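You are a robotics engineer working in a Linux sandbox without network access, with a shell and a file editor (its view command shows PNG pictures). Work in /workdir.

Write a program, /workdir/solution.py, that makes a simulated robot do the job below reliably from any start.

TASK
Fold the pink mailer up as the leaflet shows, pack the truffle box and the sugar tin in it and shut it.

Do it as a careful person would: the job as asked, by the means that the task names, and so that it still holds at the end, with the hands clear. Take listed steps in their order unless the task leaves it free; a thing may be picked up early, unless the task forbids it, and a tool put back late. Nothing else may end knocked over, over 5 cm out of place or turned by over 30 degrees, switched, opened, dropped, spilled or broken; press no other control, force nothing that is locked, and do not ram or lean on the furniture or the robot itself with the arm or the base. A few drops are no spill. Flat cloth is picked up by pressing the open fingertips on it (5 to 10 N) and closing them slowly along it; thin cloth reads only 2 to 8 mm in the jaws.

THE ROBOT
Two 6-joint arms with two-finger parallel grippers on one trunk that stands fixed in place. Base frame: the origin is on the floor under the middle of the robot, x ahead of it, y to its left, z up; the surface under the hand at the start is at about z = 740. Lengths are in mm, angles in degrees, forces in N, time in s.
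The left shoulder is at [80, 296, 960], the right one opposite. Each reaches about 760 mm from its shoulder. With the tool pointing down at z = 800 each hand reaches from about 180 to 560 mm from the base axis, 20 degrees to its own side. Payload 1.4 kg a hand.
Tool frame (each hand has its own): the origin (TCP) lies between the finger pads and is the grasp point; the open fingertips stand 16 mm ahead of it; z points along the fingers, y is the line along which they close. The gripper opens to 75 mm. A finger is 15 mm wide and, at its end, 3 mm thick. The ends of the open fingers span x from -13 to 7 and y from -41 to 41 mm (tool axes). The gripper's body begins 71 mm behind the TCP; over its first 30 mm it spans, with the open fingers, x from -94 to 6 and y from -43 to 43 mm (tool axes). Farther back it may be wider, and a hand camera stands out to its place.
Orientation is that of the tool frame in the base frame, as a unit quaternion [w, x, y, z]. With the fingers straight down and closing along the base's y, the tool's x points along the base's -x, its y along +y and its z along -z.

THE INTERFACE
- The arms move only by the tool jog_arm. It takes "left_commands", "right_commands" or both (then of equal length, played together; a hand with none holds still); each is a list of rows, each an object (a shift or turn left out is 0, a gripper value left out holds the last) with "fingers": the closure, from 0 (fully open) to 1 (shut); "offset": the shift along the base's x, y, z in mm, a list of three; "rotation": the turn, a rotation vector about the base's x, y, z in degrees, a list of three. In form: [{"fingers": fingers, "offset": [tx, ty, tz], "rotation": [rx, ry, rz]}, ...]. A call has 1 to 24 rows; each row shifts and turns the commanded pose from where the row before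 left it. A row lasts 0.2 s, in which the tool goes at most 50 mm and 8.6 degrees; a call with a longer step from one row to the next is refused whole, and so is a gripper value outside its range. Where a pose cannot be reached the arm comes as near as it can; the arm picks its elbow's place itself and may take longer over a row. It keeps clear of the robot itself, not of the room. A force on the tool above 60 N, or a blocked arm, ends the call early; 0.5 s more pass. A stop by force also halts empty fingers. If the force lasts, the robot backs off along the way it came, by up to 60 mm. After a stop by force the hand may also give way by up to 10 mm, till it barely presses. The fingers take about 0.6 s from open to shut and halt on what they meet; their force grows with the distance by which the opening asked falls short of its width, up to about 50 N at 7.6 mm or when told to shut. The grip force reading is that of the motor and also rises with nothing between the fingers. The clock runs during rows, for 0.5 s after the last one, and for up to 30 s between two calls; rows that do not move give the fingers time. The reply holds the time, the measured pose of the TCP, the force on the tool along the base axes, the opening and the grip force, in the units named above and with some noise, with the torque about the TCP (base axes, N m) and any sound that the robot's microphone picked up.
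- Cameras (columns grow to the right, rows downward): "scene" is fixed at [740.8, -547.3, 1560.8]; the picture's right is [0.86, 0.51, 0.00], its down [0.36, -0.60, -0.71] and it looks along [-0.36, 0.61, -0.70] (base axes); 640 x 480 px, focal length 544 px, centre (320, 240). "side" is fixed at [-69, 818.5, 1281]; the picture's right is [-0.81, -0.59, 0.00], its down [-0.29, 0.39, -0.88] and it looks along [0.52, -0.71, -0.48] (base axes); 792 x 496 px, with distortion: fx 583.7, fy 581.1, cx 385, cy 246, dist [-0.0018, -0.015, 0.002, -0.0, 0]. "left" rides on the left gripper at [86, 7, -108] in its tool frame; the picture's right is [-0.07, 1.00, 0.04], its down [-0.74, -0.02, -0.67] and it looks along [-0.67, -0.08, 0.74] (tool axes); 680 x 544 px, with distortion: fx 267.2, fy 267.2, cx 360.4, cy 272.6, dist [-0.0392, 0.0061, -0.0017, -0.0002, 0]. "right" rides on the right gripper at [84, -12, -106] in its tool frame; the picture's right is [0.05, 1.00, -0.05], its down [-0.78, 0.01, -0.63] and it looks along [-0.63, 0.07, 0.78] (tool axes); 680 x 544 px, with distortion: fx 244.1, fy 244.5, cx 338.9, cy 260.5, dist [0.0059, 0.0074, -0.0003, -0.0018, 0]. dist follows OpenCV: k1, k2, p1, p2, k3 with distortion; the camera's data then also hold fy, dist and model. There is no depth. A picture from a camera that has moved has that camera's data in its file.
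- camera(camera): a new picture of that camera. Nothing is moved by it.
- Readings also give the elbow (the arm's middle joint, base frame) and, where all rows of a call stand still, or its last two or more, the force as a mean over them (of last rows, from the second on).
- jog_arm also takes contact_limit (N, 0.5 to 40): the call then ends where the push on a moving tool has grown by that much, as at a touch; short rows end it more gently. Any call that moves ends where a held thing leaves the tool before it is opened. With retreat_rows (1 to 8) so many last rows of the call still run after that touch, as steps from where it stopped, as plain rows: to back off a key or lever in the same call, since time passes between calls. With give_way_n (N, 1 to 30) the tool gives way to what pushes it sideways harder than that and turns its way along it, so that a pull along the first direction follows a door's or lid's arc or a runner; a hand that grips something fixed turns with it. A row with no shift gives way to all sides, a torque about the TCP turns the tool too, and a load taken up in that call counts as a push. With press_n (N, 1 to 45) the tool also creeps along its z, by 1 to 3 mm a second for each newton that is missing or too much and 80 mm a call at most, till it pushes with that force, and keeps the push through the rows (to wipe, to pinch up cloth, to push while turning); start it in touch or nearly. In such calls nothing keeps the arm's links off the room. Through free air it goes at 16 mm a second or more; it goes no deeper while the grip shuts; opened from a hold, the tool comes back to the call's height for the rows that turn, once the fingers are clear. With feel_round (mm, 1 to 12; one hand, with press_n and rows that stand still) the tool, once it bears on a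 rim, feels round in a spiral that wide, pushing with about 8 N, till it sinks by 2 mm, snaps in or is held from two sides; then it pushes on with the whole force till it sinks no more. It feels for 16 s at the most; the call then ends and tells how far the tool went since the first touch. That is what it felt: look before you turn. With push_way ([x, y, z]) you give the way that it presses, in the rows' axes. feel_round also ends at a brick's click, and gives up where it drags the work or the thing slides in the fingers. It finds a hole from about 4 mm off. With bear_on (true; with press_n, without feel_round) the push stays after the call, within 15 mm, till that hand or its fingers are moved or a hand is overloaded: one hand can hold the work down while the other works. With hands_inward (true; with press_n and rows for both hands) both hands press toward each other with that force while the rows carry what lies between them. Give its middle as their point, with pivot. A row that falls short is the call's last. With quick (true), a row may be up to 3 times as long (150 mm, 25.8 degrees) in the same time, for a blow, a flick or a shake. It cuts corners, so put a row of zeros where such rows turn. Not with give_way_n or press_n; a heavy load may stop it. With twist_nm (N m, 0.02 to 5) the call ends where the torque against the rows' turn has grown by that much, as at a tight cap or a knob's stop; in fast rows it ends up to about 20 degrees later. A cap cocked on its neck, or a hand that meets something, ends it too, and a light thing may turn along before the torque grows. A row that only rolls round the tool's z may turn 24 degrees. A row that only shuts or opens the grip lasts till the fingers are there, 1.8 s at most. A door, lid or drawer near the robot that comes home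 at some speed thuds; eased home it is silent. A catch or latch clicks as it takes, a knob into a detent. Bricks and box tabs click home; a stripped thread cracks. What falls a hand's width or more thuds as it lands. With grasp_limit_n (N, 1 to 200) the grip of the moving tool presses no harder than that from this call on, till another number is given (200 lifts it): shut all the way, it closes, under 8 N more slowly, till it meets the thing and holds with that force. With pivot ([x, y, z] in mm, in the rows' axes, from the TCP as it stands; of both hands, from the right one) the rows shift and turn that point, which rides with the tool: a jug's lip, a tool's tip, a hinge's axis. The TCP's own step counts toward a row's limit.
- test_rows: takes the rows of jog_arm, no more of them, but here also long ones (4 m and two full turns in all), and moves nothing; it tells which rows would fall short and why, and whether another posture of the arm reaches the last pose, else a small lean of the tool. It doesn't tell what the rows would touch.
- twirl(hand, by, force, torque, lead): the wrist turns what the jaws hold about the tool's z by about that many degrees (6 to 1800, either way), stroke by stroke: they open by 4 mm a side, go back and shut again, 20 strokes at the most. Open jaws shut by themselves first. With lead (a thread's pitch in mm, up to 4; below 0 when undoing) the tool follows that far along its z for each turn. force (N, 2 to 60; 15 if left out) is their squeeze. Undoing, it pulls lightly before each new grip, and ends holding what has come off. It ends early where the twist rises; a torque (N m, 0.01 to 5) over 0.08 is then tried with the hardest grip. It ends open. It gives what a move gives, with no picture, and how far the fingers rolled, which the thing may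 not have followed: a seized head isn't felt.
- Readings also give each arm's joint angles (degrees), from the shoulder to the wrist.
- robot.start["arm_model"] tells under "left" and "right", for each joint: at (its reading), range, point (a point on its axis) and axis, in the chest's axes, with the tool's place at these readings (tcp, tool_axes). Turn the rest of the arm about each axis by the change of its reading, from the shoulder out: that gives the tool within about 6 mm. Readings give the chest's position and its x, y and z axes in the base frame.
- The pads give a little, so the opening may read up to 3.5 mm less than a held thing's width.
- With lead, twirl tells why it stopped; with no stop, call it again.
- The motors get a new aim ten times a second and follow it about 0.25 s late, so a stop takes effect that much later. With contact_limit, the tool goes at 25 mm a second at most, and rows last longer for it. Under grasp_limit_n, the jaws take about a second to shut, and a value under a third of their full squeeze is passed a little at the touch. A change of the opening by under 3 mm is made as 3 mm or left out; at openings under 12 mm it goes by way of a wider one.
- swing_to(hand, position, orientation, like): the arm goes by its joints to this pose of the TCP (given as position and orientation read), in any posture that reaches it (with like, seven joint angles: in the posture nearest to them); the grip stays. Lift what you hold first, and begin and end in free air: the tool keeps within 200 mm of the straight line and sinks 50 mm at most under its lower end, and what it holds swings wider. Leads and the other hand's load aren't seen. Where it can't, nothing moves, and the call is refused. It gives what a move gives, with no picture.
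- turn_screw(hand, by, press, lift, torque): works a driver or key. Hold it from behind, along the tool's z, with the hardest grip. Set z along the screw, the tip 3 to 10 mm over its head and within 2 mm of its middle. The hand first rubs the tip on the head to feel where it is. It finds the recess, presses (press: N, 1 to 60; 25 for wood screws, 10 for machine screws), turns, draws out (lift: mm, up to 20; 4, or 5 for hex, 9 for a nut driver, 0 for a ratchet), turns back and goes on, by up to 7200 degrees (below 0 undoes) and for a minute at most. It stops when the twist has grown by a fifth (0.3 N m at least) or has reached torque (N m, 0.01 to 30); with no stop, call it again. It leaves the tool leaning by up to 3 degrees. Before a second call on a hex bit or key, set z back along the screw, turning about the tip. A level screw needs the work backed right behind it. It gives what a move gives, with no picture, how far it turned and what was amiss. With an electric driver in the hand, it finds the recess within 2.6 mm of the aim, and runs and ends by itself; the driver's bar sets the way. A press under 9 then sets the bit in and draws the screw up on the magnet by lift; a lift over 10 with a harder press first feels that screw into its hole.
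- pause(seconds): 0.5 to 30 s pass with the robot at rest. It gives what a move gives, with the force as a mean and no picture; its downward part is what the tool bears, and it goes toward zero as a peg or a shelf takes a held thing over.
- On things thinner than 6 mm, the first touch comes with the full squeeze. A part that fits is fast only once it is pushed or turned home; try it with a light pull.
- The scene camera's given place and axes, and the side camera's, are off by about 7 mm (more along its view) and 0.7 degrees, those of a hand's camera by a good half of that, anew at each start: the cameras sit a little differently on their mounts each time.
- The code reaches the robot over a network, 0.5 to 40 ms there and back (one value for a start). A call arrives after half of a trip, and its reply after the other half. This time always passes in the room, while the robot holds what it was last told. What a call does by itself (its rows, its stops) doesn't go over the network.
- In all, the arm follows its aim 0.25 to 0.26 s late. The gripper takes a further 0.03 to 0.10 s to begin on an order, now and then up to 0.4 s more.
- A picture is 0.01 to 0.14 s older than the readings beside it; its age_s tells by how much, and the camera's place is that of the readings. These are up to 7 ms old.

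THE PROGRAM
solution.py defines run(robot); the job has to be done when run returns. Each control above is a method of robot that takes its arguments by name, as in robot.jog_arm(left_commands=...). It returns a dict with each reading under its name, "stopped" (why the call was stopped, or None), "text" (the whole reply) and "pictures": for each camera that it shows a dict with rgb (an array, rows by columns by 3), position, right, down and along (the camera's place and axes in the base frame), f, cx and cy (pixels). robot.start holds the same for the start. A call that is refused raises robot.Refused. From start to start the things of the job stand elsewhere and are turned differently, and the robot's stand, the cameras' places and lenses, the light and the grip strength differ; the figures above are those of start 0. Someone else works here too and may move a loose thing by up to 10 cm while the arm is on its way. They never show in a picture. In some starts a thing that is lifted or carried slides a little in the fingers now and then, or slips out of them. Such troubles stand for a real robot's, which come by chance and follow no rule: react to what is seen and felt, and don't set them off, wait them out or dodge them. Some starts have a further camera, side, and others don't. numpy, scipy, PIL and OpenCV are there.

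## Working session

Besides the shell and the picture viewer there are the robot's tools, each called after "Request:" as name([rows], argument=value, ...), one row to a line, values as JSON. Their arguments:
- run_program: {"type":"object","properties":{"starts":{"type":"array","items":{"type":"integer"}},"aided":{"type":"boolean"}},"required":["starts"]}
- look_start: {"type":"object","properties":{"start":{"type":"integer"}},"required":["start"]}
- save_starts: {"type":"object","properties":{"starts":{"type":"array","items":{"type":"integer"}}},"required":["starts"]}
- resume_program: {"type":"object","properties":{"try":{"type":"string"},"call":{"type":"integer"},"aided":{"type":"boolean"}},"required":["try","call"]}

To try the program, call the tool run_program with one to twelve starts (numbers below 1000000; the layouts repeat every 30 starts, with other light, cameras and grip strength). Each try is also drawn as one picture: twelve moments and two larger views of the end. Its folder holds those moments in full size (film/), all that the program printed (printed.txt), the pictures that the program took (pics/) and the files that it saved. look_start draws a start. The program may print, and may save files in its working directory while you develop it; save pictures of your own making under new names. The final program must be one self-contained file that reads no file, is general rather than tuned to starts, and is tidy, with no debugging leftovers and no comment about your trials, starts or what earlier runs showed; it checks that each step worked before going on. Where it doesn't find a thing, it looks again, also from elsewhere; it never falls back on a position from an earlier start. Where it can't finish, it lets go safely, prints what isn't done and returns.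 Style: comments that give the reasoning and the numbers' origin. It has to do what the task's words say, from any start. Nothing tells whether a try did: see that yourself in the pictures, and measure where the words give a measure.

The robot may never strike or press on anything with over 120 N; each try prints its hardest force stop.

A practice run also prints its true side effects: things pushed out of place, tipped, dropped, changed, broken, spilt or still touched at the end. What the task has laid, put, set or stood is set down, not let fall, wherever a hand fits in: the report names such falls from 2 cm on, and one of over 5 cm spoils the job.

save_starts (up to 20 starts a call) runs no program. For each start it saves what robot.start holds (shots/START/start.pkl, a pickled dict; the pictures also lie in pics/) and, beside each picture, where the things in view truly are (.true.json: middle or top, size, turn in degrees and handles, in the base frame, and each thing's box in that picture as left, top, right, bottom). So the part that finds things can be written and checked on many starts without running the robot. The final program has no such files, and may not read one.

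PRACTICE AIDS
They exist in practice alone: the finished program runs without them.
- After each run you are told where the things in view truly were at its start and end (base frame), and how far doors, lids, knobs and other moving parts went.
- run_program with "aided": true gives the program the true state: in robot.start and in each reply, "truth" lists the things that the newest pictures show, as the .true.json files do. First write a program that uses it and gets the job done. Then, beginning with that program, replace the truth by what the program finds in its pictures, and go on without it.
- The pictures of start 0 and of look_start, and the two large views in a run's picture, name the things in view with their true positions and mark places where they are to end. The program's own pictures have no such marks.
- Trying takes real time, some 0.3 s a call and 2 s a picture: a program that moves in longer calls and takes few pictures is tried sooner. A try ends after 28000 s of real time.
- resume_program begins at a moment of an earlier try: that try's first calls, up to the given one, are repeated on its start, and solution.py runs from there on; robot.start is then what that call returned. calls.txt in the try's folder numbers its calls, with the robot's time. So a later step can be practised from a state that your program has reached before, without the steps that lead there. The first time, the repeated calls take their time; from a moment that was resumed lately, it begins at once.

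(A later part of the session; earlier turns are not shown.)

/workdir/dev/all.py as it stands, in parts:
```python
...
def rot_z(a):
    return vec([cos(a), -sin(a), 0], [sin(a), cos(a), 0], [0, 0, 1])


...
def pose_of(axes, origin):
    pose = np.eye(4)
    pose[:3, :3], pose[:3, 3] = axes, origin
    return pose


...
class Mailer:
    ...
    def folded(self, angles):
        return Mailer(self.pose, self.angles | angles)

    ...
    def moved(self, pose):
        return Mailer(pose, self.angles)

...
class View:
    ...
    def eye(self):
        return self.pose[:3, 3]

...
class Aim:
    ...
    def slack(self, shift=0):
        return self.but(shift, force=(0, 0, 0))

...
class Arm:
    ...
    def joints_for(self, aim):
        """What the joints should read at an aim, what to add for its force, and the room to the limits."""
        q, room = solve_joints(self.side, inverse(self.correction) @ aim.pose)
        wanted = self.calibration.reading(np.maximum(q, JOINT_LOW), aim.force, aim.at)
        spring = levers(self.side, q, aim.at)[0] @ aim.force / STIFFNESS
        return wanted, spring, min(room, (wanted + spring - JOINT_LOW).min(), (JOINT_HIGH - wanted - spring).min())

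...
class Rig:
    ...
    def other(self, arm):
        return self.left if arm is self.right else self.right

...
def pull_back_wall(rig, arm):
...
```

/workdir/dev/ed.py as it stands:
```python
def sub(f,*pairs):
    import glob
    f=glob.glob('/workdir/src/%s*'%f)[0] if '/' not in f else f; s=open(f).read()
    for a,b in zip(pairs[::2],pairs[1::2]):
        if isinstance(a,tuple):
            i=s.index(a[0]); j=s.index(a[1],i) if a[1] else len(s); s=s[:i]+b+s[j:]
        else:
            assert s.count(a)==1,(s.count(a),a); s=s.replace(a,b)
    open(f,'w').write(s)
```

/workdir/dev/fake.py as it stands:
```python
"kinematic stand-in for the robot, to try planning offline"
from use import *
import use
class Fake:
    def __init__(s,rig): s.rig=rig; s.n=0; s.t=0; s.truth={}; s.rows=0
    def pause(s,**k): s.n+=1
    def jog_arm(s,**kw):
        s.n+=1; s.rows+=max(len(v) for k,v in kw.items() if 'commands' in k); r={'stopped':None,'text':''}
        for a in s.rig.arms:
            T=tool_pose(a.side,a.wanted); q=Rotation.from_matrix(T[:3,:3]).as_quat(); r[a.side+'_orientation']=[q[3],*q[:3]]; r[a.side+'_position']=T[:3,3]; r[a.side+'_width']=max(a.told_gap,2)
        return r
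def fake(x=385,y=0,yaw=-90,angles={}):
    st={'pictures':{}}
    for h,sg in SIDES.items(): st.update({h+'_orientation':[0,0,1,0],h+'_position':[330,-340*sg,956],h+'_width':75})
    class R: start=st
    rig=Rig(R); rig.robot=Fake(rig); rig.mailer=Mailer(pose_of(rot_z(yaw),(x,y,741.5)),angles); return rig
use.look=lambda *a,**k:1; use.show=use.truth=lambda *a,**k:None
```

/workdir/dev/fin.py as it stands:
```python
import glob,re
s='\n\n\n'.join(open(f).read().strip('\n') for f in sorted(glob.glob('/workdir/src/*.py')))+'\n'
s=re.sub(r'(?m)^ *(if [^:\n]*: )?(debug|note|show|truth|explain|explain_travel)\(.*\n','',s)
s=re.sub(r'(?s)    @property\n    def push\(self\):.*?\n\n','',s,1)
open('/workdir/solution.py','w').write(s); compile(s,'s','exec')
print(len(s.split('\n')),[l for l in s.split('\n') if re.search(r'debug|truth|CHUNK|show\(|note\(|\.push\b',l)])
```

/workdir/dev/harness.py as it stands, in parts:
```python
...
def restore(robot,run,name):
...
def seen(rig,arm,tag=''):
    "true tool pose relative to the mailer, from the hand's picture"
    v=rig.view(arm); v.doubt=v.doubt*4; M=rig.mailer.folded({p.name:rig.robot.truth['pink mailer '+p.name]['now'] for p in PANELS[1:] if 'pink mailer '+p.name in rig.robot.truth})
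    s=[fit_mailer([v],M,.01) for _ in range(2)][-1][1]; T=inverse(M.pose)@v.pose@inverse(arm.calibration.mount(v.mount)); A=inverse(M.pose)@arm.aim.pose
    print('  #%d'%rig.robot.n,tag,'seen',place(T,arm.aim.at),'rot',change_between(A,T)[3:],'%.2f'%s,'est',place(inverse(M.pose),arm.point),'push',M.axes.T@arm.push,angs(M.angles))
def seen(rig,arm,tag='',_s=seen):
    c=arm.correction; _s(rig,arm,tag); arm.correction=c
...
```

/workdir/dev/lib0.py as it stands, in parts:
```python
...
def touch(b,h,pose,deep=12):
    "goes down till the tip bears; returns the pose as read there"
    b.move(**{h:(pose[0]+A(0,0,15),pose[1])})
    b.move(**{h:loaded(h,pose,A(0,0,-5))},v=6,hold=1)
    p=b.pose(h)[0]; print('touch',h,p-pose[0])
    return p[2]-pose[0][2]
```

Request:
run_program(starts=[229])

```text
start 229: the program ran to its end; ended at 680 s after 352 calls; force stops 0; side effects: none; picture: runs/164_start229/film.png
truly, at the start (base frame, mm): pink mailer middle [485.0, -52.0, 741.0], turned -122.0 degrees; truffle box middle [491.0, 223.0, 751.0], turned 176.0 degrees; pink mailer inside top [488.0, -54.0, 742.0], turned -122.0 degrees; sugar tin middle [465.0, -319.0, 749.0], turned 62.0 degrees; pink mailer right inner wall middle [380.0, -223.0, 741.0], turned to 0.0 degrees (shut 90.0, open 0.0); pink mailer right wall top middle [399.0, -192.0, 741.0], turned to 0.0 degrees (shut 90.0, open 0.0); pink mailer right outer wall middle [418.0, -160.0, 741.0], turned to -0.0 degrees (shut 90.0, open 0.0); pink mailer right front ear middle [346.0, -103.0, 741.0], turned to -0.0 degrees (shut 90.0, open 0.0); pink mailer right back ear middle [502.0, -199.0, 741.0], turned to 0.0 degrees (shut 90.0, open 0.0); copper post middle [479.0, 471.0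, 770.0], turned -50.0 degrees; copper post middle [498.0, 345.0, 770.0], turned -65.0 degrees; pink mailer right lid wing middle [585.0, -240.0, 741.0], turned to 0.0 degrees (shut 90.0, open 0.0); copper post middle [501.0, 550.0, 770.0], turned 25.0 degrees; pink mailer front wall middle [407.0, -4.0, 741.0], turned to 0.0 degrees (shut 90.0, open 0.0); pink mailer back wall middle [564.0, -101.0, 741.0], turned to -0.0 degrees (shut 90.0, open 0.0); copper post middle [534.0, 502.0, 770.0], turned -16.0 degrees
truly, at the end (base frame, mm): pink mailer middle [423.0, -1.0, 741.0], turned -90.0 degrees; truffle box middle [576.0, 297.0, 751.0], turned -125.0 degrees; pink mailer inside top [427.0, -1.0, 742.0], turned -90.0 degrees; sugar tin middle [465.0, -319.0, 749.0], turned 62.0 degrees; pink mailer right wall top middle [423.0, -91.0, 808.0], turned to 93.1 degrees (shut 90.0, open 0.0); pink mailer left inner wall middle [423.0, 144.0, 830.0], turned to 31.2 degrees (shut 90.0, open 0.0); pink mailer left front ear middle [389.0, 90.0, 774.0], turned to 88.1 degrees (shut 90.0, open 0.0); pink mailer left wall top middle [423.0, 138.0, 795.0], turned to 3.6 degrees (shut 90.0, open 0.0); pink mailer left outer wall middle [423.0, 115.0, 767.0], turned to 49.5 degrees (shut 90.0, open 0.0); pink mailer left back ear middle [456.0, 90.0, 774.0], turned to 89.1 degrees (shut 90.0, open 0.0); pink mailer right lid wing middle [485.0, -107.0, 866.0], turned to 0.7 degrees (shut 90.0, open 0.0); pink mailer right outer wall middle [423.0, -94.0, 775.0], turned to 89.6 degrees (shut 90.0, open 0.0); pink mailer right inner wall middle [423.0, -87.0, 775.0], turned to 86.3 degrees (shut 90.0, open 0.0); pink mailer left lid wing middle [485.0, 106.0, 866.0], turned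 to 0.5 degrees (shut 90.0, open 0.0); pink mailer right front ear middle [389.0, -91.0, 774.0], turned to 89.5 degrees (shut 90.0, open 0.0); pink mailer right back ear middle [457.0, -91.0, 774.0], turned to 89.5 degrees (shut 90.0, open 0.0)
truly, parts that move: pink mailer right inner wall turns from 90 (shut) to 0 (open) degrees: 0 at the start, 0 to 129.5 on the way, 86.3 at the end; pink mailer right wall top turns from 90 (shut) to 0 (open) degrees: 0 at the start, 0 to 93.1 on the way, 93.1 at the end; pink mailer right outer wall turns from 90 (shut) to 0 (open) degrees: -0 at the start, -0.2 to 90.5 on the way, 89.6 at the end; pink mailer right front ear turns from 90 (shut) to 0 (open) degrees: -0 at the start, -75.8 to 149.3 on the way, 89.5 at the end; pink mailer right back ear turns from 90 (shut) to 0 (open) degrees: 0 at the start, 0 to 154 on the way, 89.5 at the end; pink mailer right lid wing turns from 90 (shut) to 0 (open) degrees: 0 at the start, 0 to 0.7 on the way, 0.7 at the end; pink mailer front wall turns from 90 (shut) to 0 (open) degrees: 0 at the start, 0 to 160.5 on the way, 87.8 at the end; pink mailer back wall turns from 90 (shut) to 0 (open) degrees: -0 at the start, -0.5 to 88.4 on the way, 88.4 at the end
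```

```bash
cd /workdir/dev; cp final_163.py ../solution.py; d=$(ls -d ../runs/*_start229 | tail -1); echo $d; tr '\n' ';' < $d/cks.txt; sed -n '/== raise the left/,$p' $d/log.txt | cut -c1-220 | head -60; tail -4 $d/notes.txt
```

```text
../runs/164_start229
cal 61 106;llbe 100 173;flbe 115 199;lrbe 133 230;frbe 148 257;lfw 168 291;ffw 197 344;flfe 215 390;frfe 234 433;lliw 252 468;lriw 270 502;rlow 290 540;rrow 310 580;crs 352 680;== raise the left outer wall 0
#275 look lr [425. -0.4] -89.2
 #276 near r [45.5 25.3 10. ] err [0.5 1.3 -0.5] push [0.3 -0.3 0.5] w 40.0
 #277 hold r [44.1 22.8 1.9] err [-0.4 0.1 0.4] push [-0.1 0.1 -3.2] w 40.0
 #278 hold r [42.8 23. 2.2] err [-1.7 0.3 0.7] push [-0.2 0.1 -16.4] w 40.0
#290 look lr [425.8 -0.6] -89.1 low=50 liw=35
== raise the right outer wall 0
#295 look rl [424.9 0.8] -89.2
 #296 near l [-45.2 24.4 9.6] err [-0.2 0.4 -0.9] push [-0.3 -0.6 0.9] w 40.0
 #297 hold l [-44.1 24.1 2.5] err [0.7 0.4 1. ] push [0.2 0.4 -3.6] w 40.0
 #298 hold l [-43.9 24.6 4.2] err [0.9 0.9 2.7] push [-0.2 0.2 -17.3] w 40.0
#310 look rl [425.7 0.6] -89.4 row=50 riw=34
== close the right side 0
 room 4 set_up
 ('9', '4 r rfe h(90,-116)') [-45. 24.] [-1.7 1.9 -9.7]
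#314 look rl [425.3 0.7] -89.3
 #315 near l [-45.9 23.8 10.4] err [-0.9 -0.2 -0.1] push [0. -0.1 0.2] w 70.1
 #316 hold l [-44.5 23.9 1.7] err [-0.4 -0.4 0.2] push [-0.1 -0.1 -2.8] w 70.1
 #317 hold l [-42.8 25.7 4.8] err [1.3 1.5 3.3] push [-0.4 -0.4 -19.5] w 70.1
 #320 r [90.1 46.1 41.2] err [0.1 -0.8 -5.3] push [1. -7.6 2.4] w 1.9
 #321 r [44.9 6.4 40.1] err [-0.1 -0.6 -4.9] push [2.3 -2.9 -2.4] w 2.1
#325 look l [424.1 0.6] -90.4 bw=46
 #328 l [-45. 6.9 44.8] err [0. -0.1 -0.2] push [-0.2 -0. -7.3] w 1.9
 #331 l [-42.2 21.8 46.2] err [2.8 0.8 1.2] push [-0.2 0.3 -7.3] w 1.9
#335 look r [423.2 0. ] -90.4 bw=88
back wall 87.79513611264046
 room 3 set_up
 ('0', '-4 l lbe f(2,-4)') [-45.5 21.9] [0. 7.5 -6.7]
#341 look r [422.2 0.3] -90.7 row=49
 #343 r [83.4 14.8 32. ] err [-2.8 8.8 13.2] push [-1.9 3.6 -9.2] w 11.5
 #347 heard: click, click
 #347 r [71.2 -35.3 63.7] err [-3.8 2.7 -4.8] push [-1.6 1.5 -38.9] w 13.8
#352 look rl [422.9 -0.7] -89.8 l=-3
{'side': 'right', 'slant': 6} [-45.  24.] [-1.7  1.9 -9.7]
{'side': 'left', 'slant': 6} [45.  7.] [-0.   7.9 -6.2]
{'side': 'right', 'lean': 22} [-45.  21.] [-0.   7.5 -6.7]
{'side': 'right', 'across': 20, 'slant': 42} [-45.5  21.9] [ 0.   7.5 -6.7]
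```

```bash
cd /workdir/dev; cat > mc2.py <<'E'
from fake import *
import use
msgs=[]; use.debug=lambda *a:msgs.append(re.sub(' +',' ',' '.join(map(str,a)))); use.note=lambda k,*a:msgs.append(str([v for v in dict(k or {}).values() if isinstance(v,int)]))
rng=np.random.default_rng(int(sys.argv[1]))
for k in range(int(sys.argv[2])):
    rig=restore(None,'164_start229/','rrow'); rig.robot=Fake(rig); rig.robot.start={}
    A={'right back ear':rng.uniform(96,103),'front wall':rng.uniform(83,87),'right front ear':rng.uniform(86,90),'left inner wall':rng.uniform(32,39),'right outer wall':rng.uniform(48,51),'left outer wall':rng.uniform(48,51)}
    rig.mailer=rig.mailer.folded(A).moved(pose_of(rot_z(-90+rng.normal()),(423+2*rng.normal(),1+2*rng.normal(),rig.mailer.middle[2])))
    msgs.clear()
    try: pull_back_wall(rig,rig.right); r='ok'
    except Trouble as e: r=str(e)
    print(k,'%.0f %.1f'%(A['right back ear'],A['front wall']),r,'|',' '.join(m for m in msgs if 'TROUBLE' not in m)[:260],flush=True)
E
(python mc2.py 1 14 > s1.txt 2>&1 &); python mc2.py 2 14; sleep 10; cat s1.txt; grep -h -B1 "== close the right side 0" ../runs/1[2-5]*_start*/log.txt | grep TRUE | python -c "
import sys,re,collections
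L=[dict(re.findall(r'(\w+)=(-?\d+)',l)) for l in sys.stdin]
for k in ('fw','lbe','rbe','lfe','rfe','low','row','liw','riw'): print(k,sorted(collections.Counter(int(d[k]) for d in L if k in d).items()))"
```

```text
0 98 84.2 ok |  room -2 set_up  ('9', '-2 r rfe h(90,-116); 3 l lfe h(46,-120); 3 arms h(-6,-68) f(-82,-58)') [-20. 12.] [ 3.8 5.2 -7.7] [6]
1 101 85.2 ok |  room -1 set_up  ('10', '-1 r rfe h(90,-116); 1 arms h(-6,-68) f(-82,-58); 4 l lfe h(46,-120)') [-20. 12.] [ 3.8 5.2 -7.7] [3]  travel r -4 ends 48 -0 at 46/47 -0 r own [24 73 22 80 -1 27]
2 99 83.7 ok |  room -2 set_up  ('9', '-2 r rfe h(90,-116); 3 arms h(-6,-68) f(-82,-58); 3 l lfe h(46,-120)') [-20. 12.] [ 3.7 5.3 -7.7] [6]
3 101 83.4 ok |  room -2 set_up  ('10', '-2 r rfe h(90,-116); 1 arms h(-6,-68) f(-82,-58); 3 r fw h(90,-116)') [-20. 12.] [ 3.9 5.1 -7.7] [6]
4 100 85.4 ok |  room -1 set_up  ('10', '-1 r rfe h(90,-116); 1 arms h(-6,-68) f(-82,-58); 4 l lfe h(46,-120)') [-20. 12.] [ 3.8 5.2 -7.7] [3]
5 98 85.1 ok |  room -2 set_up  ('10', '-2 r rfe h(90,-116); 1 arms h(-6,-68) f(-82,-58); 6 l lfe h(46,-120)') [-20. 12.] [ 3.7 5.3 -7.7] [3]  travel r -1 ends 50 2 at 26/28 2 r own [24 67 32 76 0 27]
6 99 86.9 ok |  room -0 set_up  ('0', '-0 r own [24 72 22 80 -1 26]; 5 l fw h(-6,-68); 5 l lfe h(46,-120)') [-20. 12.] [ 3.9 5.1 -7.7] [3]  travel r -4 ends 48 -0 at 46/47 -0 r own [24 73 22 80 0 26]
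7 96 86.3 no free way for the right arm |  room -2 set_up  ('0', '-2 r own [24 72 22 80 -1 26]; 5 l lfe h(46,-120); 5 l fw h(-6,-68)') [-20. 12.] [ 3.8 5.2 -7.7] [3]  travel: none 48.50800856729394 -1.6613686776323675
8 100 85.5 no free way for the right arm |  room -1 set_up  ('0', '-1 r own [24 73 22 80 -1 26]; 4 l lfe h(46,-120)') [-20. 12.] [ 3.9 5.1 -7.7] [3]  travel: none 47.117735033282194 -1.098405182866145
9 102 86.1 ok |  room -2 set_up  ('9', '-2 r rfe h(90,-116); 2 r fw h(90,-116); 2 arms h(-6,-68) f(-82,-58)') [-20. 12.] [ 3.9 5.1 -7.7] [10]
10 98 83.2 ok |  room -2 set_up  ('10', '-2 r rfe h(90,-116); 1 arms h(-6,-68) f(-82,-58); 2 r fw h(90,-116)') [-20. 12.] [ 3.8 5.2 -7.7] [6]
11 98 85.5 ok |  room -2 set_up  ('9', '-2 r rfe h(90,-116); 3 l lfe h(46,-120); 5 arms h(-6,-68) f(-82,-58)') [-20. 12.] [ 4.1 5. -7.7] [6]
12 96 83.7 ok |  room -2 set_up  ('9', '-2 r rfe h(90,-116); 3 l lfe h(46,-120); 4 arms h(-6,-68) f(-82,-58)') [-20. 12.] [ 3.9 5.1 -7.7] [6]
13 100 83.3 ok |  room -2 set_up  ('10', '-2 r rfe h(90,-116); 1 arms h(-6,-68) f(-82,-58); 2 r fw h(90,-116)') [-20. 12.] [ 3.9 5.1 -7.7] [6]
0 100 86.8 ok |  room 0 set_up  ('0', '0 r own [24 72 23 79 -1 27]') [-39. 0.] [ 2.7 3.9 -8.8] [3]  travel r -4 ends 49 0 at 30/31 0 r own [24 73 22 80 -1 27]
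1 96 86.0 ok |  room -0 set_up  ('0', '0 r own [24 72 23 79 -1 26]; 4 l lfe h(46,-120); 6 l fw h(-6,-68)') [-20. 12.] [ 3.9 5.1 -7.7] [3]  travel r -4 ends 49 0 at 46/47 0 r own [24 73 22 80 0 26]
2 97 84.0 ok |  room -2 set_up  ('9', '-2 r rfe h(90,-116); 2 arms h(-6,-68) f(-82,-58); 5 r fw h(90,-116)') [-20. 12.] [ 3.6 5.3 -7.7] [6]
3 98 83.6 ok |  room -2 set_up  ('9', '-2 r rfe h(90,-116); 3 l lfe h(46,-120); 3 arms h(-6,-68) f(-82,-58)') [-20. 12.] [ 3.8 5.2 -7.7] [6]
4 96 85.1 ok |  room -2 set_up  ('10', '-2 r rfe h(90,-116); 1 arms h(-6,-68) f(-82,-58); 4 l lfe h(46,-120)') [-20. 12.] [ 3.8 5.2 -7.7] [3]
5 100 85.0 ok |  room -2 set_up  ('10', '-2 r rfe h(90,-116); 2 arms h(-6,-68) f(-82,-58); 3 l lfe h(46,-120)') [-20. 12.] [ 3.9 5.1 -7.7] [3]  travel r -5 ends 52 0 at 29/31 0 r own [24 71 24 79 0 26]
6 97 83.3 ok |  room -2 set_up  ('10', '-2 r rfe h(90,-116); 1 arms h(-6,-68) f(-82,-58); 2 r fw h(90,-116)') [-20. 12.] [ 3.8 5.2 -7.7] [6]
7 101 86.3 ok |  room 0 set_up  ('10', '0 r rfe h(90,-116); 5 arms h(-6,-68) f(-82,-58)') [-39. 0.] [ 2.6 3.9 -8.8] [3]  travel r -2 ends 53 2 at 41/43 1 r own [24 68 30 77 0 28]
8 102 84.7 ok |  room -2 set_up  ('9', '-2 r rfe h(90,-116); 3 arms h(-6,-68) f(-82,-58); 5 l lfe h(46,-120)') [-20. 12.] [ 3.7 5.2 -7.7] [6]
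9 98 86.1 ok |  room -0 set_up  ('10', '-0 r rfe h(90,-116); 5 arms h(-6,-68) f(-82,-58)') [-39. 0.] [ 2.7 3.9 -8.8] [3]  travel r -2 ends 49 2 at 27/29 1 r own [24 68 29 77 0 27]
10 101 83.7 ok |  room -2 set_up  ('9', '-2 r rfe h(90,-116); 2 arms h(-6,-68) f(-82,-58); 4 r fw h(90,-116)') [-20. 12.] [ 3.6 5.3 -7.7] [6]
11 101 85.6 ok |  room -3 set_up  ('9', '-3 r rfe h(90,-116); 3 l lfe h(46,-120); 4 arms h(-6,-68) f(-82,-58)') [-20. 12.] [ 4. 5.1 -7.7] [6]
12 103 84.0 ok |  room -2 set_up  ('9', '-2 r rfe h(90,-116); 3 l lfe h(46,-120); 4 arms h(-6,-68) f(-82,-58)') [-20. 12.] [ 3.9 5.1 -7.7] [6]
13 99 85.7 ok |  room -1 set_up  ('10', '-1 r rfe h(90,-116); 5 arms h(-6,-68) f(-82,-58); 5 l lfe f(-4,-48)') [-39. 0.] [ 2.5 4. -8.8] [3]  travel r -0 ends 48 3 at 26/28 2 r own [24 67 32 76 0 28]
fw [(86, 2), (88, 2), (89, 2), (91, 3), (92, 57)]
lbe [(86, 10), (87, 4), (88, 4), (89, 12), (90, 36)]
rbe [(86, 6), (87, 4), (88, 1), (89, 6), (90, 12), (91, 7), (92, 14), (93, 5), (95, 4), (96, 5)]
lfe [(88, 65), (89, 1)]
rfe [(88, 61), (89, 5)]
low [(47, 1), (49, 5), (50, 60)]
row [(48, 1), (49, 4), (50, 61)]
liw [(12, 1), (24, 1), (25, 3), (26, 5), (27, 5), (28, 7), (29, 5), (30, 6), (31, 9), (32, 12), (33, 7), (34, 2), (35, 2), (38, 1)]
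riw [(25, 2), (26, 1), (27, 5), (28, 11), (29, 7), (30, 5), (31, 6), (32, 12), (33, 7), (34, 6), (35, 2), (36, 1), (39, 1)]
```

```bash
cd /workdir; sed -n 100,175p src/a_geometry.py; grep -n "correction" src/*.py
```

```text
def steps(first, last, size):
    """Evenly spaced values from first to last, at most `size` apart."""
    return np.linspace(first, last, int(math.ceil(np.abs(np.subtract(last, first)).max() / size)) + 1)


# ------------------------------------------------------------------------------------------------
# The arm's chain.  Link lengths and ranges are those of robot.start["arm_model"], written with one
# sign convention for both arms; the elbow is straight at 14 degrees.
# ------------------------------------------------------------------------------------------------

SIDES = {"left": -1, "right": 1}
JOINT_LOW = vec(-148, -88, 14, -88, -88, -118)
JOINT_HIGH = vec(148, 118, 175, 88, 88, 118)
UPPER_ARM, FOREARM, WRIST_LINK = 264.0, vec(245, 0, 60), 74.0
TCP_FROM_WRIST = vec(166.3, 0, -44)
TOOL_IN_FLANGE = vec([0, 0, 1], [0, 1, 0], [-1, 0, 0])


def arm_root(side):
    return vec(60, -300 * SIDES[side], 960)


def link_poses(side, q):
    """Poses of upper arm, forearm, wrist link, flange and tool."""
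    axes = rot_z(q[0])
    upper = pose_of(axes @ rot_y(q[1]), arm_root(side) + 20 * axes[:, 0])
    fore = upper @ pose_of(rot_y(q[2] - 90), UPPER_ARM * EZ)
    wrist = fore @ pose_of(rot_y(q[3]), FOREARM)
    flange = wrist @ pose_of(rot_z(q[4]) @ rot_x(q[5]), WRIST_LINK * EX)
    return upper, fore, wrist, flange, flange @ pose_of(TOOL_IN_FLANGE, TCP_FROM_WRIST)


def tool_pose(side, q):
    return link_poses(side, q)[-1]


def solve_joints(side, pose):
    """Joint angles for a tool pose, and the room left to the nearest limit (below 0: out of reach)."""
    flange = pose[:3, :3] @ TOOL_IN_FLANGE.T
    wrist = pose[:3, 3] - flange @ TCP_FROM_WRIST - arm_root(side)
    swing = heading(wrist)
    local = rot_z(-swing) @ flange
    pitch = math.atan2(-local[2, 0], local[0, 0])
    out = math.hypot(wrist[0], wrist[1]) - 20 - WRIST_LINK * math.cos(pitch)
    up = wrist[2] + WRIST_LINK * math.sin(pitch)
    fore, span = math.hypot(FOREARM[0], FOREARM[2]), math.hypot(out, up)
    bend = math.acos(max(-1, min(1, (span ** 2 - UPPER_ARM ** 2 - fore ** 2) / (2 * UPPER_ARM * fore))))
    shoulder = math.atan2(out, up) - math.atan2(fore * math.sin(bend), UPPER_ARM + fore * math.cos(bend))
    elbow = bend + math.atan2(FOREARM[2], FOREARM[0])
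    q = np.degrees([math.radians(swing), shoulder, elbow, pitch - shoulder - elbow + math.pi / 2,
                    math.asin(max(-1, min(1, local[1, 0]))), math.atan2(-local[1, 2], local[1, 1])])
    return q, min((q - JOINT_LOW).min(), (JOINT_HIGH - q).min(), (UPPER_ARM + fore - span) / 2)


def joint_effects(side, q):
    """The tool's pose, and how a small turn of each joint shifts the TCP (mm per radian) and turns it: 6 x 3 each."""
    upper, fore, wrist, flange, tool = link_poses(side, q)
    axes = vec(EZ, upper[:3, 1], upper[:3, 1], upper[:3, 1], wrist[:3, 2], flange[:3, 0])
    pivots = vec(arm_root(side), upper[:3, 3], fore[:3, 3], wrist[:3, 3], flange[:3, 3], flange[:3, 3])
    return tool, np.cross(axes, tool[:3, 3] - pivots), axes


def levers(side, q, *points):
    """Torque on each joint (N m) for 1 N along each base axis, at each of some points of the tool: 6 x 3 each."""
    tool, shifts, turns = joint_effects(side, q)
    return (shifts + np.cross(turns, vec(*points)[:, None] @ tool[:3, :3].T)) / 1000


src/e_motion.py:84:        self.correction = np.eye(4)
src/e_motion.py:102:        pose = self.correction @ self.calibration.true_pose(self.wanted)
src/e_motion.py:107:        return self.correction @ self.calibration.true_pose(self.joints, self.aim.force, self.aim.at)
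src/e_motion.py:128:        q, room = solve_joints(self.side, inverse(self.correction) @ aim.pose)
src/e_motion.py:139:            q = solve_joints(self.side, inverse(self.correction) @ aim.pose)[0]
src/e_motion.py:143:            aim.shapes[self.side] = (place(self.correction, arm_balls(self.side, q, aim.gap)), told,
src/e_motion.py:241:        arm.correction = np.eye(4)
src/e_motion.py:244:            ends = [solve_joints(arm.side, inverse(arm.correction) @ aim.pose)[0] for aim in (first, last)]
src/e_motion.py:245:            poses = [arm.correction @ tool_pose(arm.side, q) for q in steps(*ends, 2.5)[1:-1]]
src/e_motion.py:323:        arm.correction = np.eye(4)
src/g_survey.py:137:        arm.correction = view.pose @ inverse(pose)
src/j1_goods.py:218:    correction = arm.correction
src/j1_goods.py:220:    arm.correction = correction
```

```bash
cd /workdir/dev; sed -n 212,224p ../src/j1_goods.py; cat > p.py <<'E'
from ed import sub
sub('e_','''        other, start = self.other(arm), arm.aim.slack()
        arm.correction = np.eye(4)
''','''        other, start = self.other(arm), arm.aim.slack()
        # A correction only holds near where it was seen.  But a goal at the very limit of reach was chosen with it.
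        seen, arm.correction = arm.correction, np.eye(4)
        if arm.joints_for(goal)[2] <= -1:
            arm.correction = seen
''')
E
python p.py; sed -i 's/rng.uniform(83,87)/rng.uniform(*eval(sys.argv[3]))/; s/\[:260\]/[:170]/' mc2.py; (python mc2.py 3 12 78,83 > s1.txt 2>&1 &); python mc2.py 2 9 83,87 | tail -3;  python mc2.py 5 20 85,88 | grep -c " ok "; cat s1.txt
```

```text
    if name == BOX:
        plans = [partial(box_stroke, arm=arm, pitch=pitch + change) for change in (0, -6, 6)]
    else:
        plans = [partial(tin_stroke, arm=arm, pitch=pitch, box_width=rig.packed[BOX].size[1])
                 for pitch in (22, 25, 19, 16, 13)]
    aims = set_up(rig, arm, plans, [], rim_holds)
    correction = arm.correction
    check_load(rig, arm)
    arm.correction = correction
    aims = [aim.but(at=arm.load.middle) if aim.gap else aim for aim in aims]
    rig.move(arm, *aims[:4], speed=12)
    show(rig, arm); truth(rig, arm.side)
    release(rig, arm, rig.packed, aims[4], aims[4])
6 99 86.9 ok |  room -0 set_up  ('0', '-0 r own [24 72 22 80 -1 26]; 5 l fw h(-6,-68); 5 l lfe h(46,-120)') [-20. 12.] [ 3.9 5.1 -7.7] [3]  travel r -4 ends 48 -0 at 46/47 -0 r own [24 
7 96 86.3 ok |  room -2 set_up  ('0', '-2 r own [24 72 22 80 -1 26]; 5 l lfe h(46,-120); 5 l fw h(-6,-68)') [-20. 12.] [ 3.8 5.2 -7.7] [3]  travel r -3 ends 49 -2 at 37/38 -2 r own [24 
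8 100 85.5 ok |  room -1 set_up  ('0', '-1 r own [24 73 22 80 -1 26]; 4 l lfe h(46,-120)') [-20. 12.] [ 3.9 5.1 -7.7] [3]  travel r -3 ends 47 -1 at 37/38 -1 r own [24 73 22 80 -1 26]
20
0 97 79.2 ok |  room -4 set_up  ('10', '-4 r rfe h(90,-116); 2 r fw h(90,-116); 2 l fw h(-6,-68)') [-20. 0.] [ 3.7 5.2 -7.7] [3]
1 97 80.0 ok |  room -4 set_up  ('10', '-4 r rfe h(90,-116); 2 l fw h(-6,-68); 2 r fw h(90,-116)') [-20. 0.] [ 3.9 5.1 -7.7] [3]  travel r -5 ends 48 1 at 29/31 0 r own [23 71 24 79 0 2
2 101 79.5 the hands find no room |  room -inf set_up
3 101 78.2 the hands find no room |  room -inf set_up
4 98 81.7 the hands find no room |  room -inf set_up
5 101 82.4 ok |  room -3 set_up  ('10', '-3 r rfe h(90,-116); 1 arms h(-6,-68) f(-82,-58); 1 r fw h(90,-116)') [-20. 12.] [ 3.8 5.2 -7.7] [6]
6 102 79.4 ok |  room -4 set_up  ('10', '-4 r rfe h(90,-116); 2 r fw h(90,-116); 2 l fw h(-6,-68)') [-20. 0.] [ 4. 5. -7.7] [3]  travel r -3 ends 49 1 at 42/44 1 r own [25 69 27 78 0 26]
7 100 82.6 ok |  room -3 set_up  ('10', '-3 r rfe h(90,-116); 0 arms h(-6,-68) f(-82,-58); 2 r fw h(90,-116)') [-20. 12.] [ 3.6 5.3 -7.7] [6]
8 96 79.8 ok |  room -4 set_up  ('10', '-4 r rfe h(90,-116); 1 l low h(90,-116); 2 l lwt h(90,-116)') [ 0. 33.] [ 5.9 -2.4 -7.7] [3]
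9 102 82.8 ok |  room -2 set_up  ('10', '-2 r rfe h(90,-116); 1 arms h(-6,-68) f(-82,-58); 2 r fw h(90,-116)') [-20. 12.] [ 3.8 5.2 -7.7] [6]
10 100 81.3 the hands find no room |  room -inf set_up
11 100 81.9 ok |  room -4 set_up  ('10', '-4 r rfe h(90,-116); 1 arms h(-6,-68) f(-82,-58); 1 r fw h(90,-116)') [-20. 12.] [ 3.8 5.2 -7.7] [6]
```

```bash
cd /workdir/dev; cat > p.py <<'E'
from ed import sub
sub('i_','''        state = mailer.folded({"back wall": angle,
''','''        # A front wall that leans out holds its ear too high, but gives way to a touch.
        state = mailer.folded({"back wall": angle, "front wall": max(mailer.angles["front wall"], 86),
''')
E
python p.py; sed -i "s/try: pull_back_wall(rig,rig.right); r='ok'/use.latch_side=lambda *a:None; use.work_place=lambda rig:rig.mailer.pose\n    try: close_side(rig,rig.right); r='ok'/; s/'right back ear':rng.uniform(96,103)/'right back ear':rng.uniform(80,103),'left back ear':rng.uniform(80,100),'right inner wall':rng.uniform(24,39)/; s/uniform(32,39)/uniform(24,39)/; s/' '.join(m for m in msgs if 'TROUBLE' not in m)\[:170\]/' '.join(m for m in msgs if r!='ok' or m.startswith(' room'))[-400:]/" mc2.py; (timeout 540 python mc2.py 3 16 78,86 > s1.txt 2>&1 &); timeout 540 python mc2.py 5 16 85,95; sleep 15; cat s1.txt
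```

```text
0 99 87.9 ok |  room -2 set_up  room 3 set_up
1 85 94.0 ok |  room 2 set_up  room 3 set_up
2 100 93.7 ok |  room 4 set_up  room 3 set_up
3 90 93.1 ok |  room 5 set_up  room 3 set_up
4 98 87.4 ok |  room 1 set_up  room 3 set_up
5 102 92.4 ok |  room 5 set_up  room 3 set_up
6 95 86.9 ok |  room 1 set_up  room 3 set_up
7 97 92.1 ok |  room 3 set_up  room 3 set_up
8 80 94.3 ok |  room 3 set_up  room 3 set_up
9 82 86.4 ok |  room 0 set_up  room 3 set_up
10 90 87.0 ok |  room 1 set_up  room 3 set_up
11 88 90.9 ok |  room 2 set_up  room 3 set_up
12 85 87.2 ok |  room 2 set_up  room 3 set_up
13 102 88.4 ok |  room 3 set_up  room 3 set_up
14 91 90.3 ok |  room 3 set_up  room 3 set_up
15 92 91.2 ok |  room 3 set_up  room 3 set_up
0 82 82.7 ok |  room -0 set_up  room 3 set_up
1 92 83.9 ok |  room -0 set_up  room 3 set_up
2 87 82.7 ok |  room -0 set_up  room 3 set_up
3 85 83.9 ok |  room -0 set_up  room 3 set_up
4 97 84.8 ok |  room -1 set_up  room 3 set_up
5 93 79.6 ok |  room -0 set_up  room 3 set_up
6 84 82.9 ok |  room -0 set_up  room 3 set_up
7 85 80.4 ok |  room -0 set_up  room 3 set_up
8 81 82.7 ok |  room -0 set_up  room 3 set_up
9 91 81.1 ok |  room -0 set_up  room 3 set_up
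10 89 81.8 ok |  room -0 set_up  room 3 set_up
11 97 80.0 ok |  room -2 set_up  room 3 set_up
12 82 83.7 ok |  room -0 set_up  room 3 set_up
13 101 80.2 ok |  room -1 set_up  room 3 set_up
14 100 82.3 ok |  room -0 set_up  room 3 set_up
15 80 84.8 ok |  room -0 set_up  room 3 set_up
```

```bash
cd /workdir/dev; python fin.py 2>/dev/null; cd ..; python -m py_compile solution.py; diff dev/final_163.py solution.py; grep -nE "debug\(|truth|pickle|open\(|show\(|note\(|explain\(|CHUNK" solution.py; cp solution.py dev/final_165.py; rm -rf src_165; cp -r src src_165; md5sum solution.py
```

```text
2681 []
923c923,926
<         arm.correction = np.eye(4)
---
>         # A correction only holds near where it was seen.  But a goal at the very limit of reach was chosen with it.
>         seen, arm.correction = arm.correction, np.eye(4)
>         if arm.joints_for(goal)[2] <= -1:
>             arm.correction = seen
1745c1748,1749
<         state = mailer.folded({"back wall": angle,
---
>         # A front wall that leans out holds its ear too high, but gives way to a touch.
>         state = mailer.folded({"back wall": angle, "front wall": max(mailer.angles["front wall"], 86),
3e1831a07bcf73667de280df089cff66  solution.py
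```

Request:
run_program(starts=[232,233,234,235,236,237,238,239,241,242,243,244])

```text
start 232: the program ran to its end; ended at 1205 s after 607 calls; force stops 0; side effects: gift truffles broken; picture: runs/165_start232/film.png
truly, at the start (base frame, mm): pink mailer middle [360.0, -45.0, 742.0], turned -123.0 degrees; truffle box middle [605.0, 130.0, 751.0], turned -99.0 degrees; pink mailer inside top [363.0, -47.0, 743.0], turned -123.0 degrees; sugar tin middle [360.0, -307.0, 749.0], turned 114.0 degrees; copper post middle [364.0, 464.0, 771.0], turned -46.0 degrees; copper post middle [338.0, 412.0, 771.0], turned 0.0 degrees; copper post middle [347.0, 583.0, 771.0], turned -8.0 degrees; copper post middle [338.0, 348.0, 771.0], turned -9.0 degrees; white globe middle [375.0, -547.0, 765.0], turned 34.0 degrees; battery middle [221.0, -631.0, 755.0], turned -49.0 degrees; napkin holder middle [540.0, 479.0, 755.0], turned -100.0 degrees; battery rest middle [205.0, -645.0, 748.0], turned -49.0 degrees; battery middle [190.0, -658.0, 755.0], turned -49.0 degrees; white globe middle [425.0, -514.0, 765.0], turned 34.0 degrees; white globe middle [408.0, -597.0, 765.0], turned 34.0 degrees; globe holder middle [417.0, -555.0, 746.0], turned -56.0 degrees
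truly, at the end (base frame, mm): pink mailer middle [400.0, -2.0, 742.0], turned -88.0 degrees; truffle box middle [434.0, -6.0, 754.0], turned -89.0 degrees; pink mailer inside top [404.0, -1.0, 743.0], turned -88.0 degrees; sugar tin middle [386.0, -19.0, 752.0], turned 118.0 degrees; copper post middle [338.0, 348.0, 771.0], turned -9.0 degrees; copper post middle [338.0, 412.0, 771.0], turned 0.0 degrees; copper post middle [364.0, 464.0, 771.0], turned -46.0 degrees; white globe middle [425.0, -514.0, 765.0], turned 34.0 degrees; white globe middle [375.0, -547.0, 765.0], turned 34.0 degrees; pink mailer left wall top middle [397.0, 89.0, 808.0], turned to 94.2 degrees (shut 90.0, open 0.0); pink mailer right wall top middle [403.0, -92.0, 809.0], turned to 93.5 degrees (shut 90.0, open 0.0); globe holder middle [417.0, -555.0, 746.0], turned -56.0 degrees; copper post middle [347.0, 583.0, 771.0], turned -8.0 degrees; pink mailer left front ear middle [364.0, 88.0, 774.0], turned to 89.5 degrees (shut 90.0, open 0.0); pink mailer left outer wall middle [397.0, 92.0, 775.0], turned to 89.6 degrees (shut 90.0, open 0.0); white globe middle [458.0, -564.0, 765.0], turned 34.0 degrees
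truly, parts that move: pink mailer right back ear turns from 90 (shut) to 0 (open) degrees: 0 at the start, 0 to 149.5 on the way, 89.5 at the end; pink mailer right inner wall turns from 90 (shut) to 0 (open) degrees: 0 at the start, 0 to 120.1 on the way, 85.9 at the end; pink mailer right lid wing turns from 90 (shut) to 0 (open) degrees: 0 at the start, 0 to 170.4 on the way, 100.7 at the end; pink mailer right wall top turns from 90 (shut) to 0 (open) degrees: 0 at the start, 0 to 94.8 on the way, 93.5 at the end; pink mailer right outer wall turns from 90 (shut) to 0 (open) degrees: -0 at the start, -0 to 90.4 on the way, 89.6 at the end; pink mailer left front ear turns from 90 (shut) to 0 (open) degrees: -0 at the start, -23.2 to 150 on the way, 89.5 at the end; pink mailer front wall turns from 90 (shut) to 0 (open) degrees: 0 at the start, 0 to 144.9 on the way, 89.3 at the end; pink mailer left outer wall turns from 90 (shut) to 0 (open) degrees: -0 at the start, -0 to 90.5 on the way, 89.6 at the end
Could not lift the left back ear: a move ended early: stopped in row 2 (left hand): the held thing left the tool; the commanded pose is now the measured one.
Could not lift the left back ear: a move ended early: stopped in row 1 (left hand): the held thing left the tool; the commanded pose is now the measured one.
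The mailer is folded, packed and shut.

start 233: the program ran to its end; ended at 1028 s after 520 calls; force stops 0; side effects: none; picture: runs/165_start233/film.png
truly, at the start (base frame, mm): pink mailer middle [366.0, 98.0, 741.0], turned -75.0 degrees; truffle box middle [449.0, 401.0, 750.0], turned -12.0 degrees; pink mailer inside top [370.0, 99.0, 743.0], turned -75.0 degrees; sugar tin middle [456.0, -296.0, 750.0], turned -23.0 degrees; pink mailer right front ear middle [309.0, -39.0, 741.0], turned to -0.0 degrees (shut 90.0, open 0.0); pink mailer right wall top middle [410.0, -60.0, 741.0], turned to 0.0 degrees (shut 90.0, open 0.0); pink mailer right inner wall middle [419.0, -95.0, 741.0], turned to 0.0 degrees (shut 90.0, open 0.0); pink mailer right outer wall middle [400.0, -25.0, 741.0], turned to -0.0 degrees (shut 90.0, open 0.0); pink mailer left outer wall middle [332.0, 220.0, 741.0], turned to -0.0 degrees (shut 90.0, open 0.0); pink mailer left wall top middle [323.0, 256.0, 741.0], turned to -0.0 degrees (shut 90.0, open 0.0); pink mailer front wall middle [277.0, 73.0, 741.0], turned to 0.0 degrees (shut 90.0, open 0.0); pink mailer left inner wall middle [313.0, 291.0, 741.0], turned to -0.0 degrees (shut 90.0, open 0.0); pink mailer left front ear middle [247.0, 186.0, 741.0], turned to -0.0 degrees (shut 90.0, open 0.0); pink mailer left back ear middle [423.0, 234.0, 741.0], turned to 0.0 degrees (shut 90.0, open 0.0); pink mailer right back ear middle [485.0, 10.0, 741.0], turned to -0.0 degrees (shut 90.0, open 0.0); pink mailer back wall middle [456.0, 122.0, 741.0], turned to -0.0 degrees (shut 90.0, open 0.0)
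truly, at the end (base frame, mm): pink mailer middle [430.0, -2.0, 741.0], turned -92.0 degrees; truffle box middle [465.0, -2.0, 753.0], turned -92.0 degrees; pink mailer inside top [434.0, -2.0, 743.0], turned -92.0 degrees; sugar tin middle [415.0, -16.0, 753.0], turned 54.0 degrees; white globe middle [444.0, -381.0, 764.0], turned -3.0 degrees; white globe middle [441.0, -439.0, 764.0], turned -3.0 degrees; battery middle [319.0, -474.0, 754.0], turned -102.0 degrees; battery middle [281.0, -466.0, 754.0], turned -102.0 degrees; battery rest middle [299.0, -470.0, 747.0], turned -102.0 degrees; white globe middle [502.0, -384.0, 764.0], turned -3.0 degrees; globe holder middle [471.0, -411.0, 745.0], turned -93.0 degrees; white globe middle [499.0, -442.0, 764.0], turned -3.0 degrees; copper post middle [271.0, 538.0, 771.0], turned 42.0 degrees; pink mailer right wall top middle [427.0, -93.0, 808.0], turned to 93.1 degrees (shut 90.0, open 0.0); pink mailer left wall top middle [432.0, 88.0, 808.0], turned to 93.6 degrees (shut 90.0, open 0.0); pink mailer right front ear middle [394.0, -92.0, 774.0], turned to 89.5 degrees (shut 90.0, open 0.0)
truly, parts that move: pink mailer right front ear turns from 90 (shut) to 0 (open) degrees: -0 at the start, -74.1 to 150 on the way, 89.5 at the end; pink mailer right wall top turns from 90 (shut) to 0 (open) degrees: 0 at the start, 0 to 94.9 on the way, 93.1 at the end; pink mailer right inner wall turns from 90 (shut) to 0 (open) degrees: 0 at the start, 0 to 127.4 on the way, 86.3 at the end; pink mailer right outer wall turns from 90 (shut) to 0 (open) degrees: -0 at the start, -0 to 90.5 on the way, 89.6 at the end; pink mailer left outer wall turns from 90 (shut) to 0 (open) degrees: -0 at the start, -2 to 90.5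 on the way, 89.6 at the end; pink mailer left wall top turns from 90 (shut) to 0 (open) degrees: -0 at the start, -0 to 94.9 on the way, 93.6 at the end; pink mailer front wall turns from 90 (shut) to 0 (open) degrees: 0 at the start, 0 to 159.9 on the way, 89.4 at the end; pink mailer left inner wall turns from 90 (shut) to 0 (open) degrees: -0 at the start, -0 to 125.4 on the way, 85.8 at the end
The mailer is folded, packed and shut.

start 234: the program ran to its end; ended at 1041 s after 504 calls; force stops 0; side effects: none; picture: runs/165_start234/film.png
truly, at the start (base frame, mm): pink mailer middle [446.0, 158.0, 749.0], turned -55.0 degrees; truffle box middle [333.0, 479.0, 759.0], turned 171.0 degrees; pink mailer inside top [449.0, 160.0, 751.0], turned -55.0 degrees; sugar tin middle [567.0, -209.0, 758.0], turned -154.0 degrees; battery middle [460.0, -374.0, 763.0], turned -119.0 degrees; battery rest middle [477.0, -384.0, 756.0], turned -119.0 degrees; battery middle [496.0, -394.0, 763.0], turned -119.0 degrees; pink mailer left inner wall middle [330.0, 321.0, 749.0], turned to -0.0 degrees (shut 90.0, open 0.0); pink mailer left wall top middle [351.0, 292.0, 749.0], turned to -0.0 degrees (shut 90.0, open 0.0); pink mailer left outer wall middle [372.0, 261.0, 749.0], turned to -0.0 degrees (shut 90.0, open 0.0); pink mailer left front ear middle [304.0, 200.0, 749.0], turned to -0.0 degrees (shut 90.0, open 0.0); pink mailer left back ear middle [453.0, 306.0, 749.0], turned to 0.0 degrees (shut 90.0, open 0.0); white globe middle [574.0, -293.0, 773.0], turned 16.0 degrees; white globe middle [591.0, -351.0, 773.0], turned 16.0 degrees; pink mailer front wall middle [371.0, 105.0, 749.0], turned to 0.0 degrees (shut 90.0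, open 0.0); pink mailer back wall middle [522.0, 212.0, 749.0], turned to -0.0 degrees (shut 90.0, open 0.0)
truly, at the end (base frame, mm): pink mailer middle [411.0, -2.0, 749.0], turned -95.0 degrees; truffle box middle [447.0, 0.0, 762.0], turned 85.0 degrees; pink mailer inside top [415.0, -2.0, 751.0], turned -95.0 degrees; sugar tin middle [393.0, -14.0, 761.0], turned -89.0 degrees; battery middle [460.0, -374.0, 763.0], turned -119.0 degrees; battery rest middle [477.0, -384.0, 756.0], turned -119.0 degrees; battery middle [496.0, -394.0, 763.0], turned -119.0 degrees; pink mailer right wall top middle [404.0, -92.0, 816.0], turned to 92.6 degrees (shut 90.0, open 0.0); pink mailer left wall top middle [418.0, 88.0, 816.0], turned to 93.8 degrees (shut 90.0, open 0.0); white globe middle [574.0, -293.0, 773.0], turned 16.0 degrees; pink mailer left front ear middle [386.0, 91.0, 782.0], turned to 89.5 degrees (shut 90.0, open 0.0); pink mailer right front ear middle [371.0, -89.0, 782.0], turned to 89.5 degrees (shut 90.0, open 0.0); pink mailer right outer wall middle [403.0, -95.0, 783.0], turned to 89.6 degrees (shut 90.0, open 0.0); pink mailer left outer wall middle [419.0, 91.0, 783.0], turned to 89.6 degrees (shut 90.0, open 0.0); white globe middle [591.0, -351.0, 773.0], turned 16.0 degrees; pink mailer right inner wall middle [404.0, -88.0, 783.0], turned to 86.8 degrees (shut 90.0, open 0.0)
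truly, parts that move: pink mailer left inner wall turns from 90 (shut) to 0 (open) degrees: -0 at the start, -0 to 122.5 on the way, 85.6 at the end; pink mailer left wall top turns from 90 (shut) to 0 (open) degrees: -0 at the start, -0 to 94.9 on the way, 93.8 at the end; pink mailer left outer wall turns from 90 (shut) to 0 (open) degrees: -0 at the start, -0 to 90.5 on the way, 89.6 at the end; pink mailer left front ear turns from 90 (shut) to 0 (open) degrees: -0 at the start, -74.8 to 149.9 on the way, 89.5 at the end; pink mailer left back ear turns from 90 (shut) to 0 (open) degrees: 0 at the start, 0 to 154.6 on the way, 89.6 at the end; pink mailer front wall turns from 90 (shut) to 0 (open) degrees: 0 at the start, 0 to 160.1 on the way, 89.4 at the end; pink mailer back wall turns from 90 (shut) to 0 (open) degrees: -0 at the start, -0.6 to 91 on the way, 90.8 at the end; pink mailer left lid wing turns from 90 (shut) to 0 (open) degrees: 0 at the start, 0 to 171.5 on the way, 101.4 at the end
The mailer is folded, packed and shut.

start 235: the program ran to its end; ended at 1071 s after 529 calls; force stops 0; side effects: none; picture: runs/165_start235/film.png
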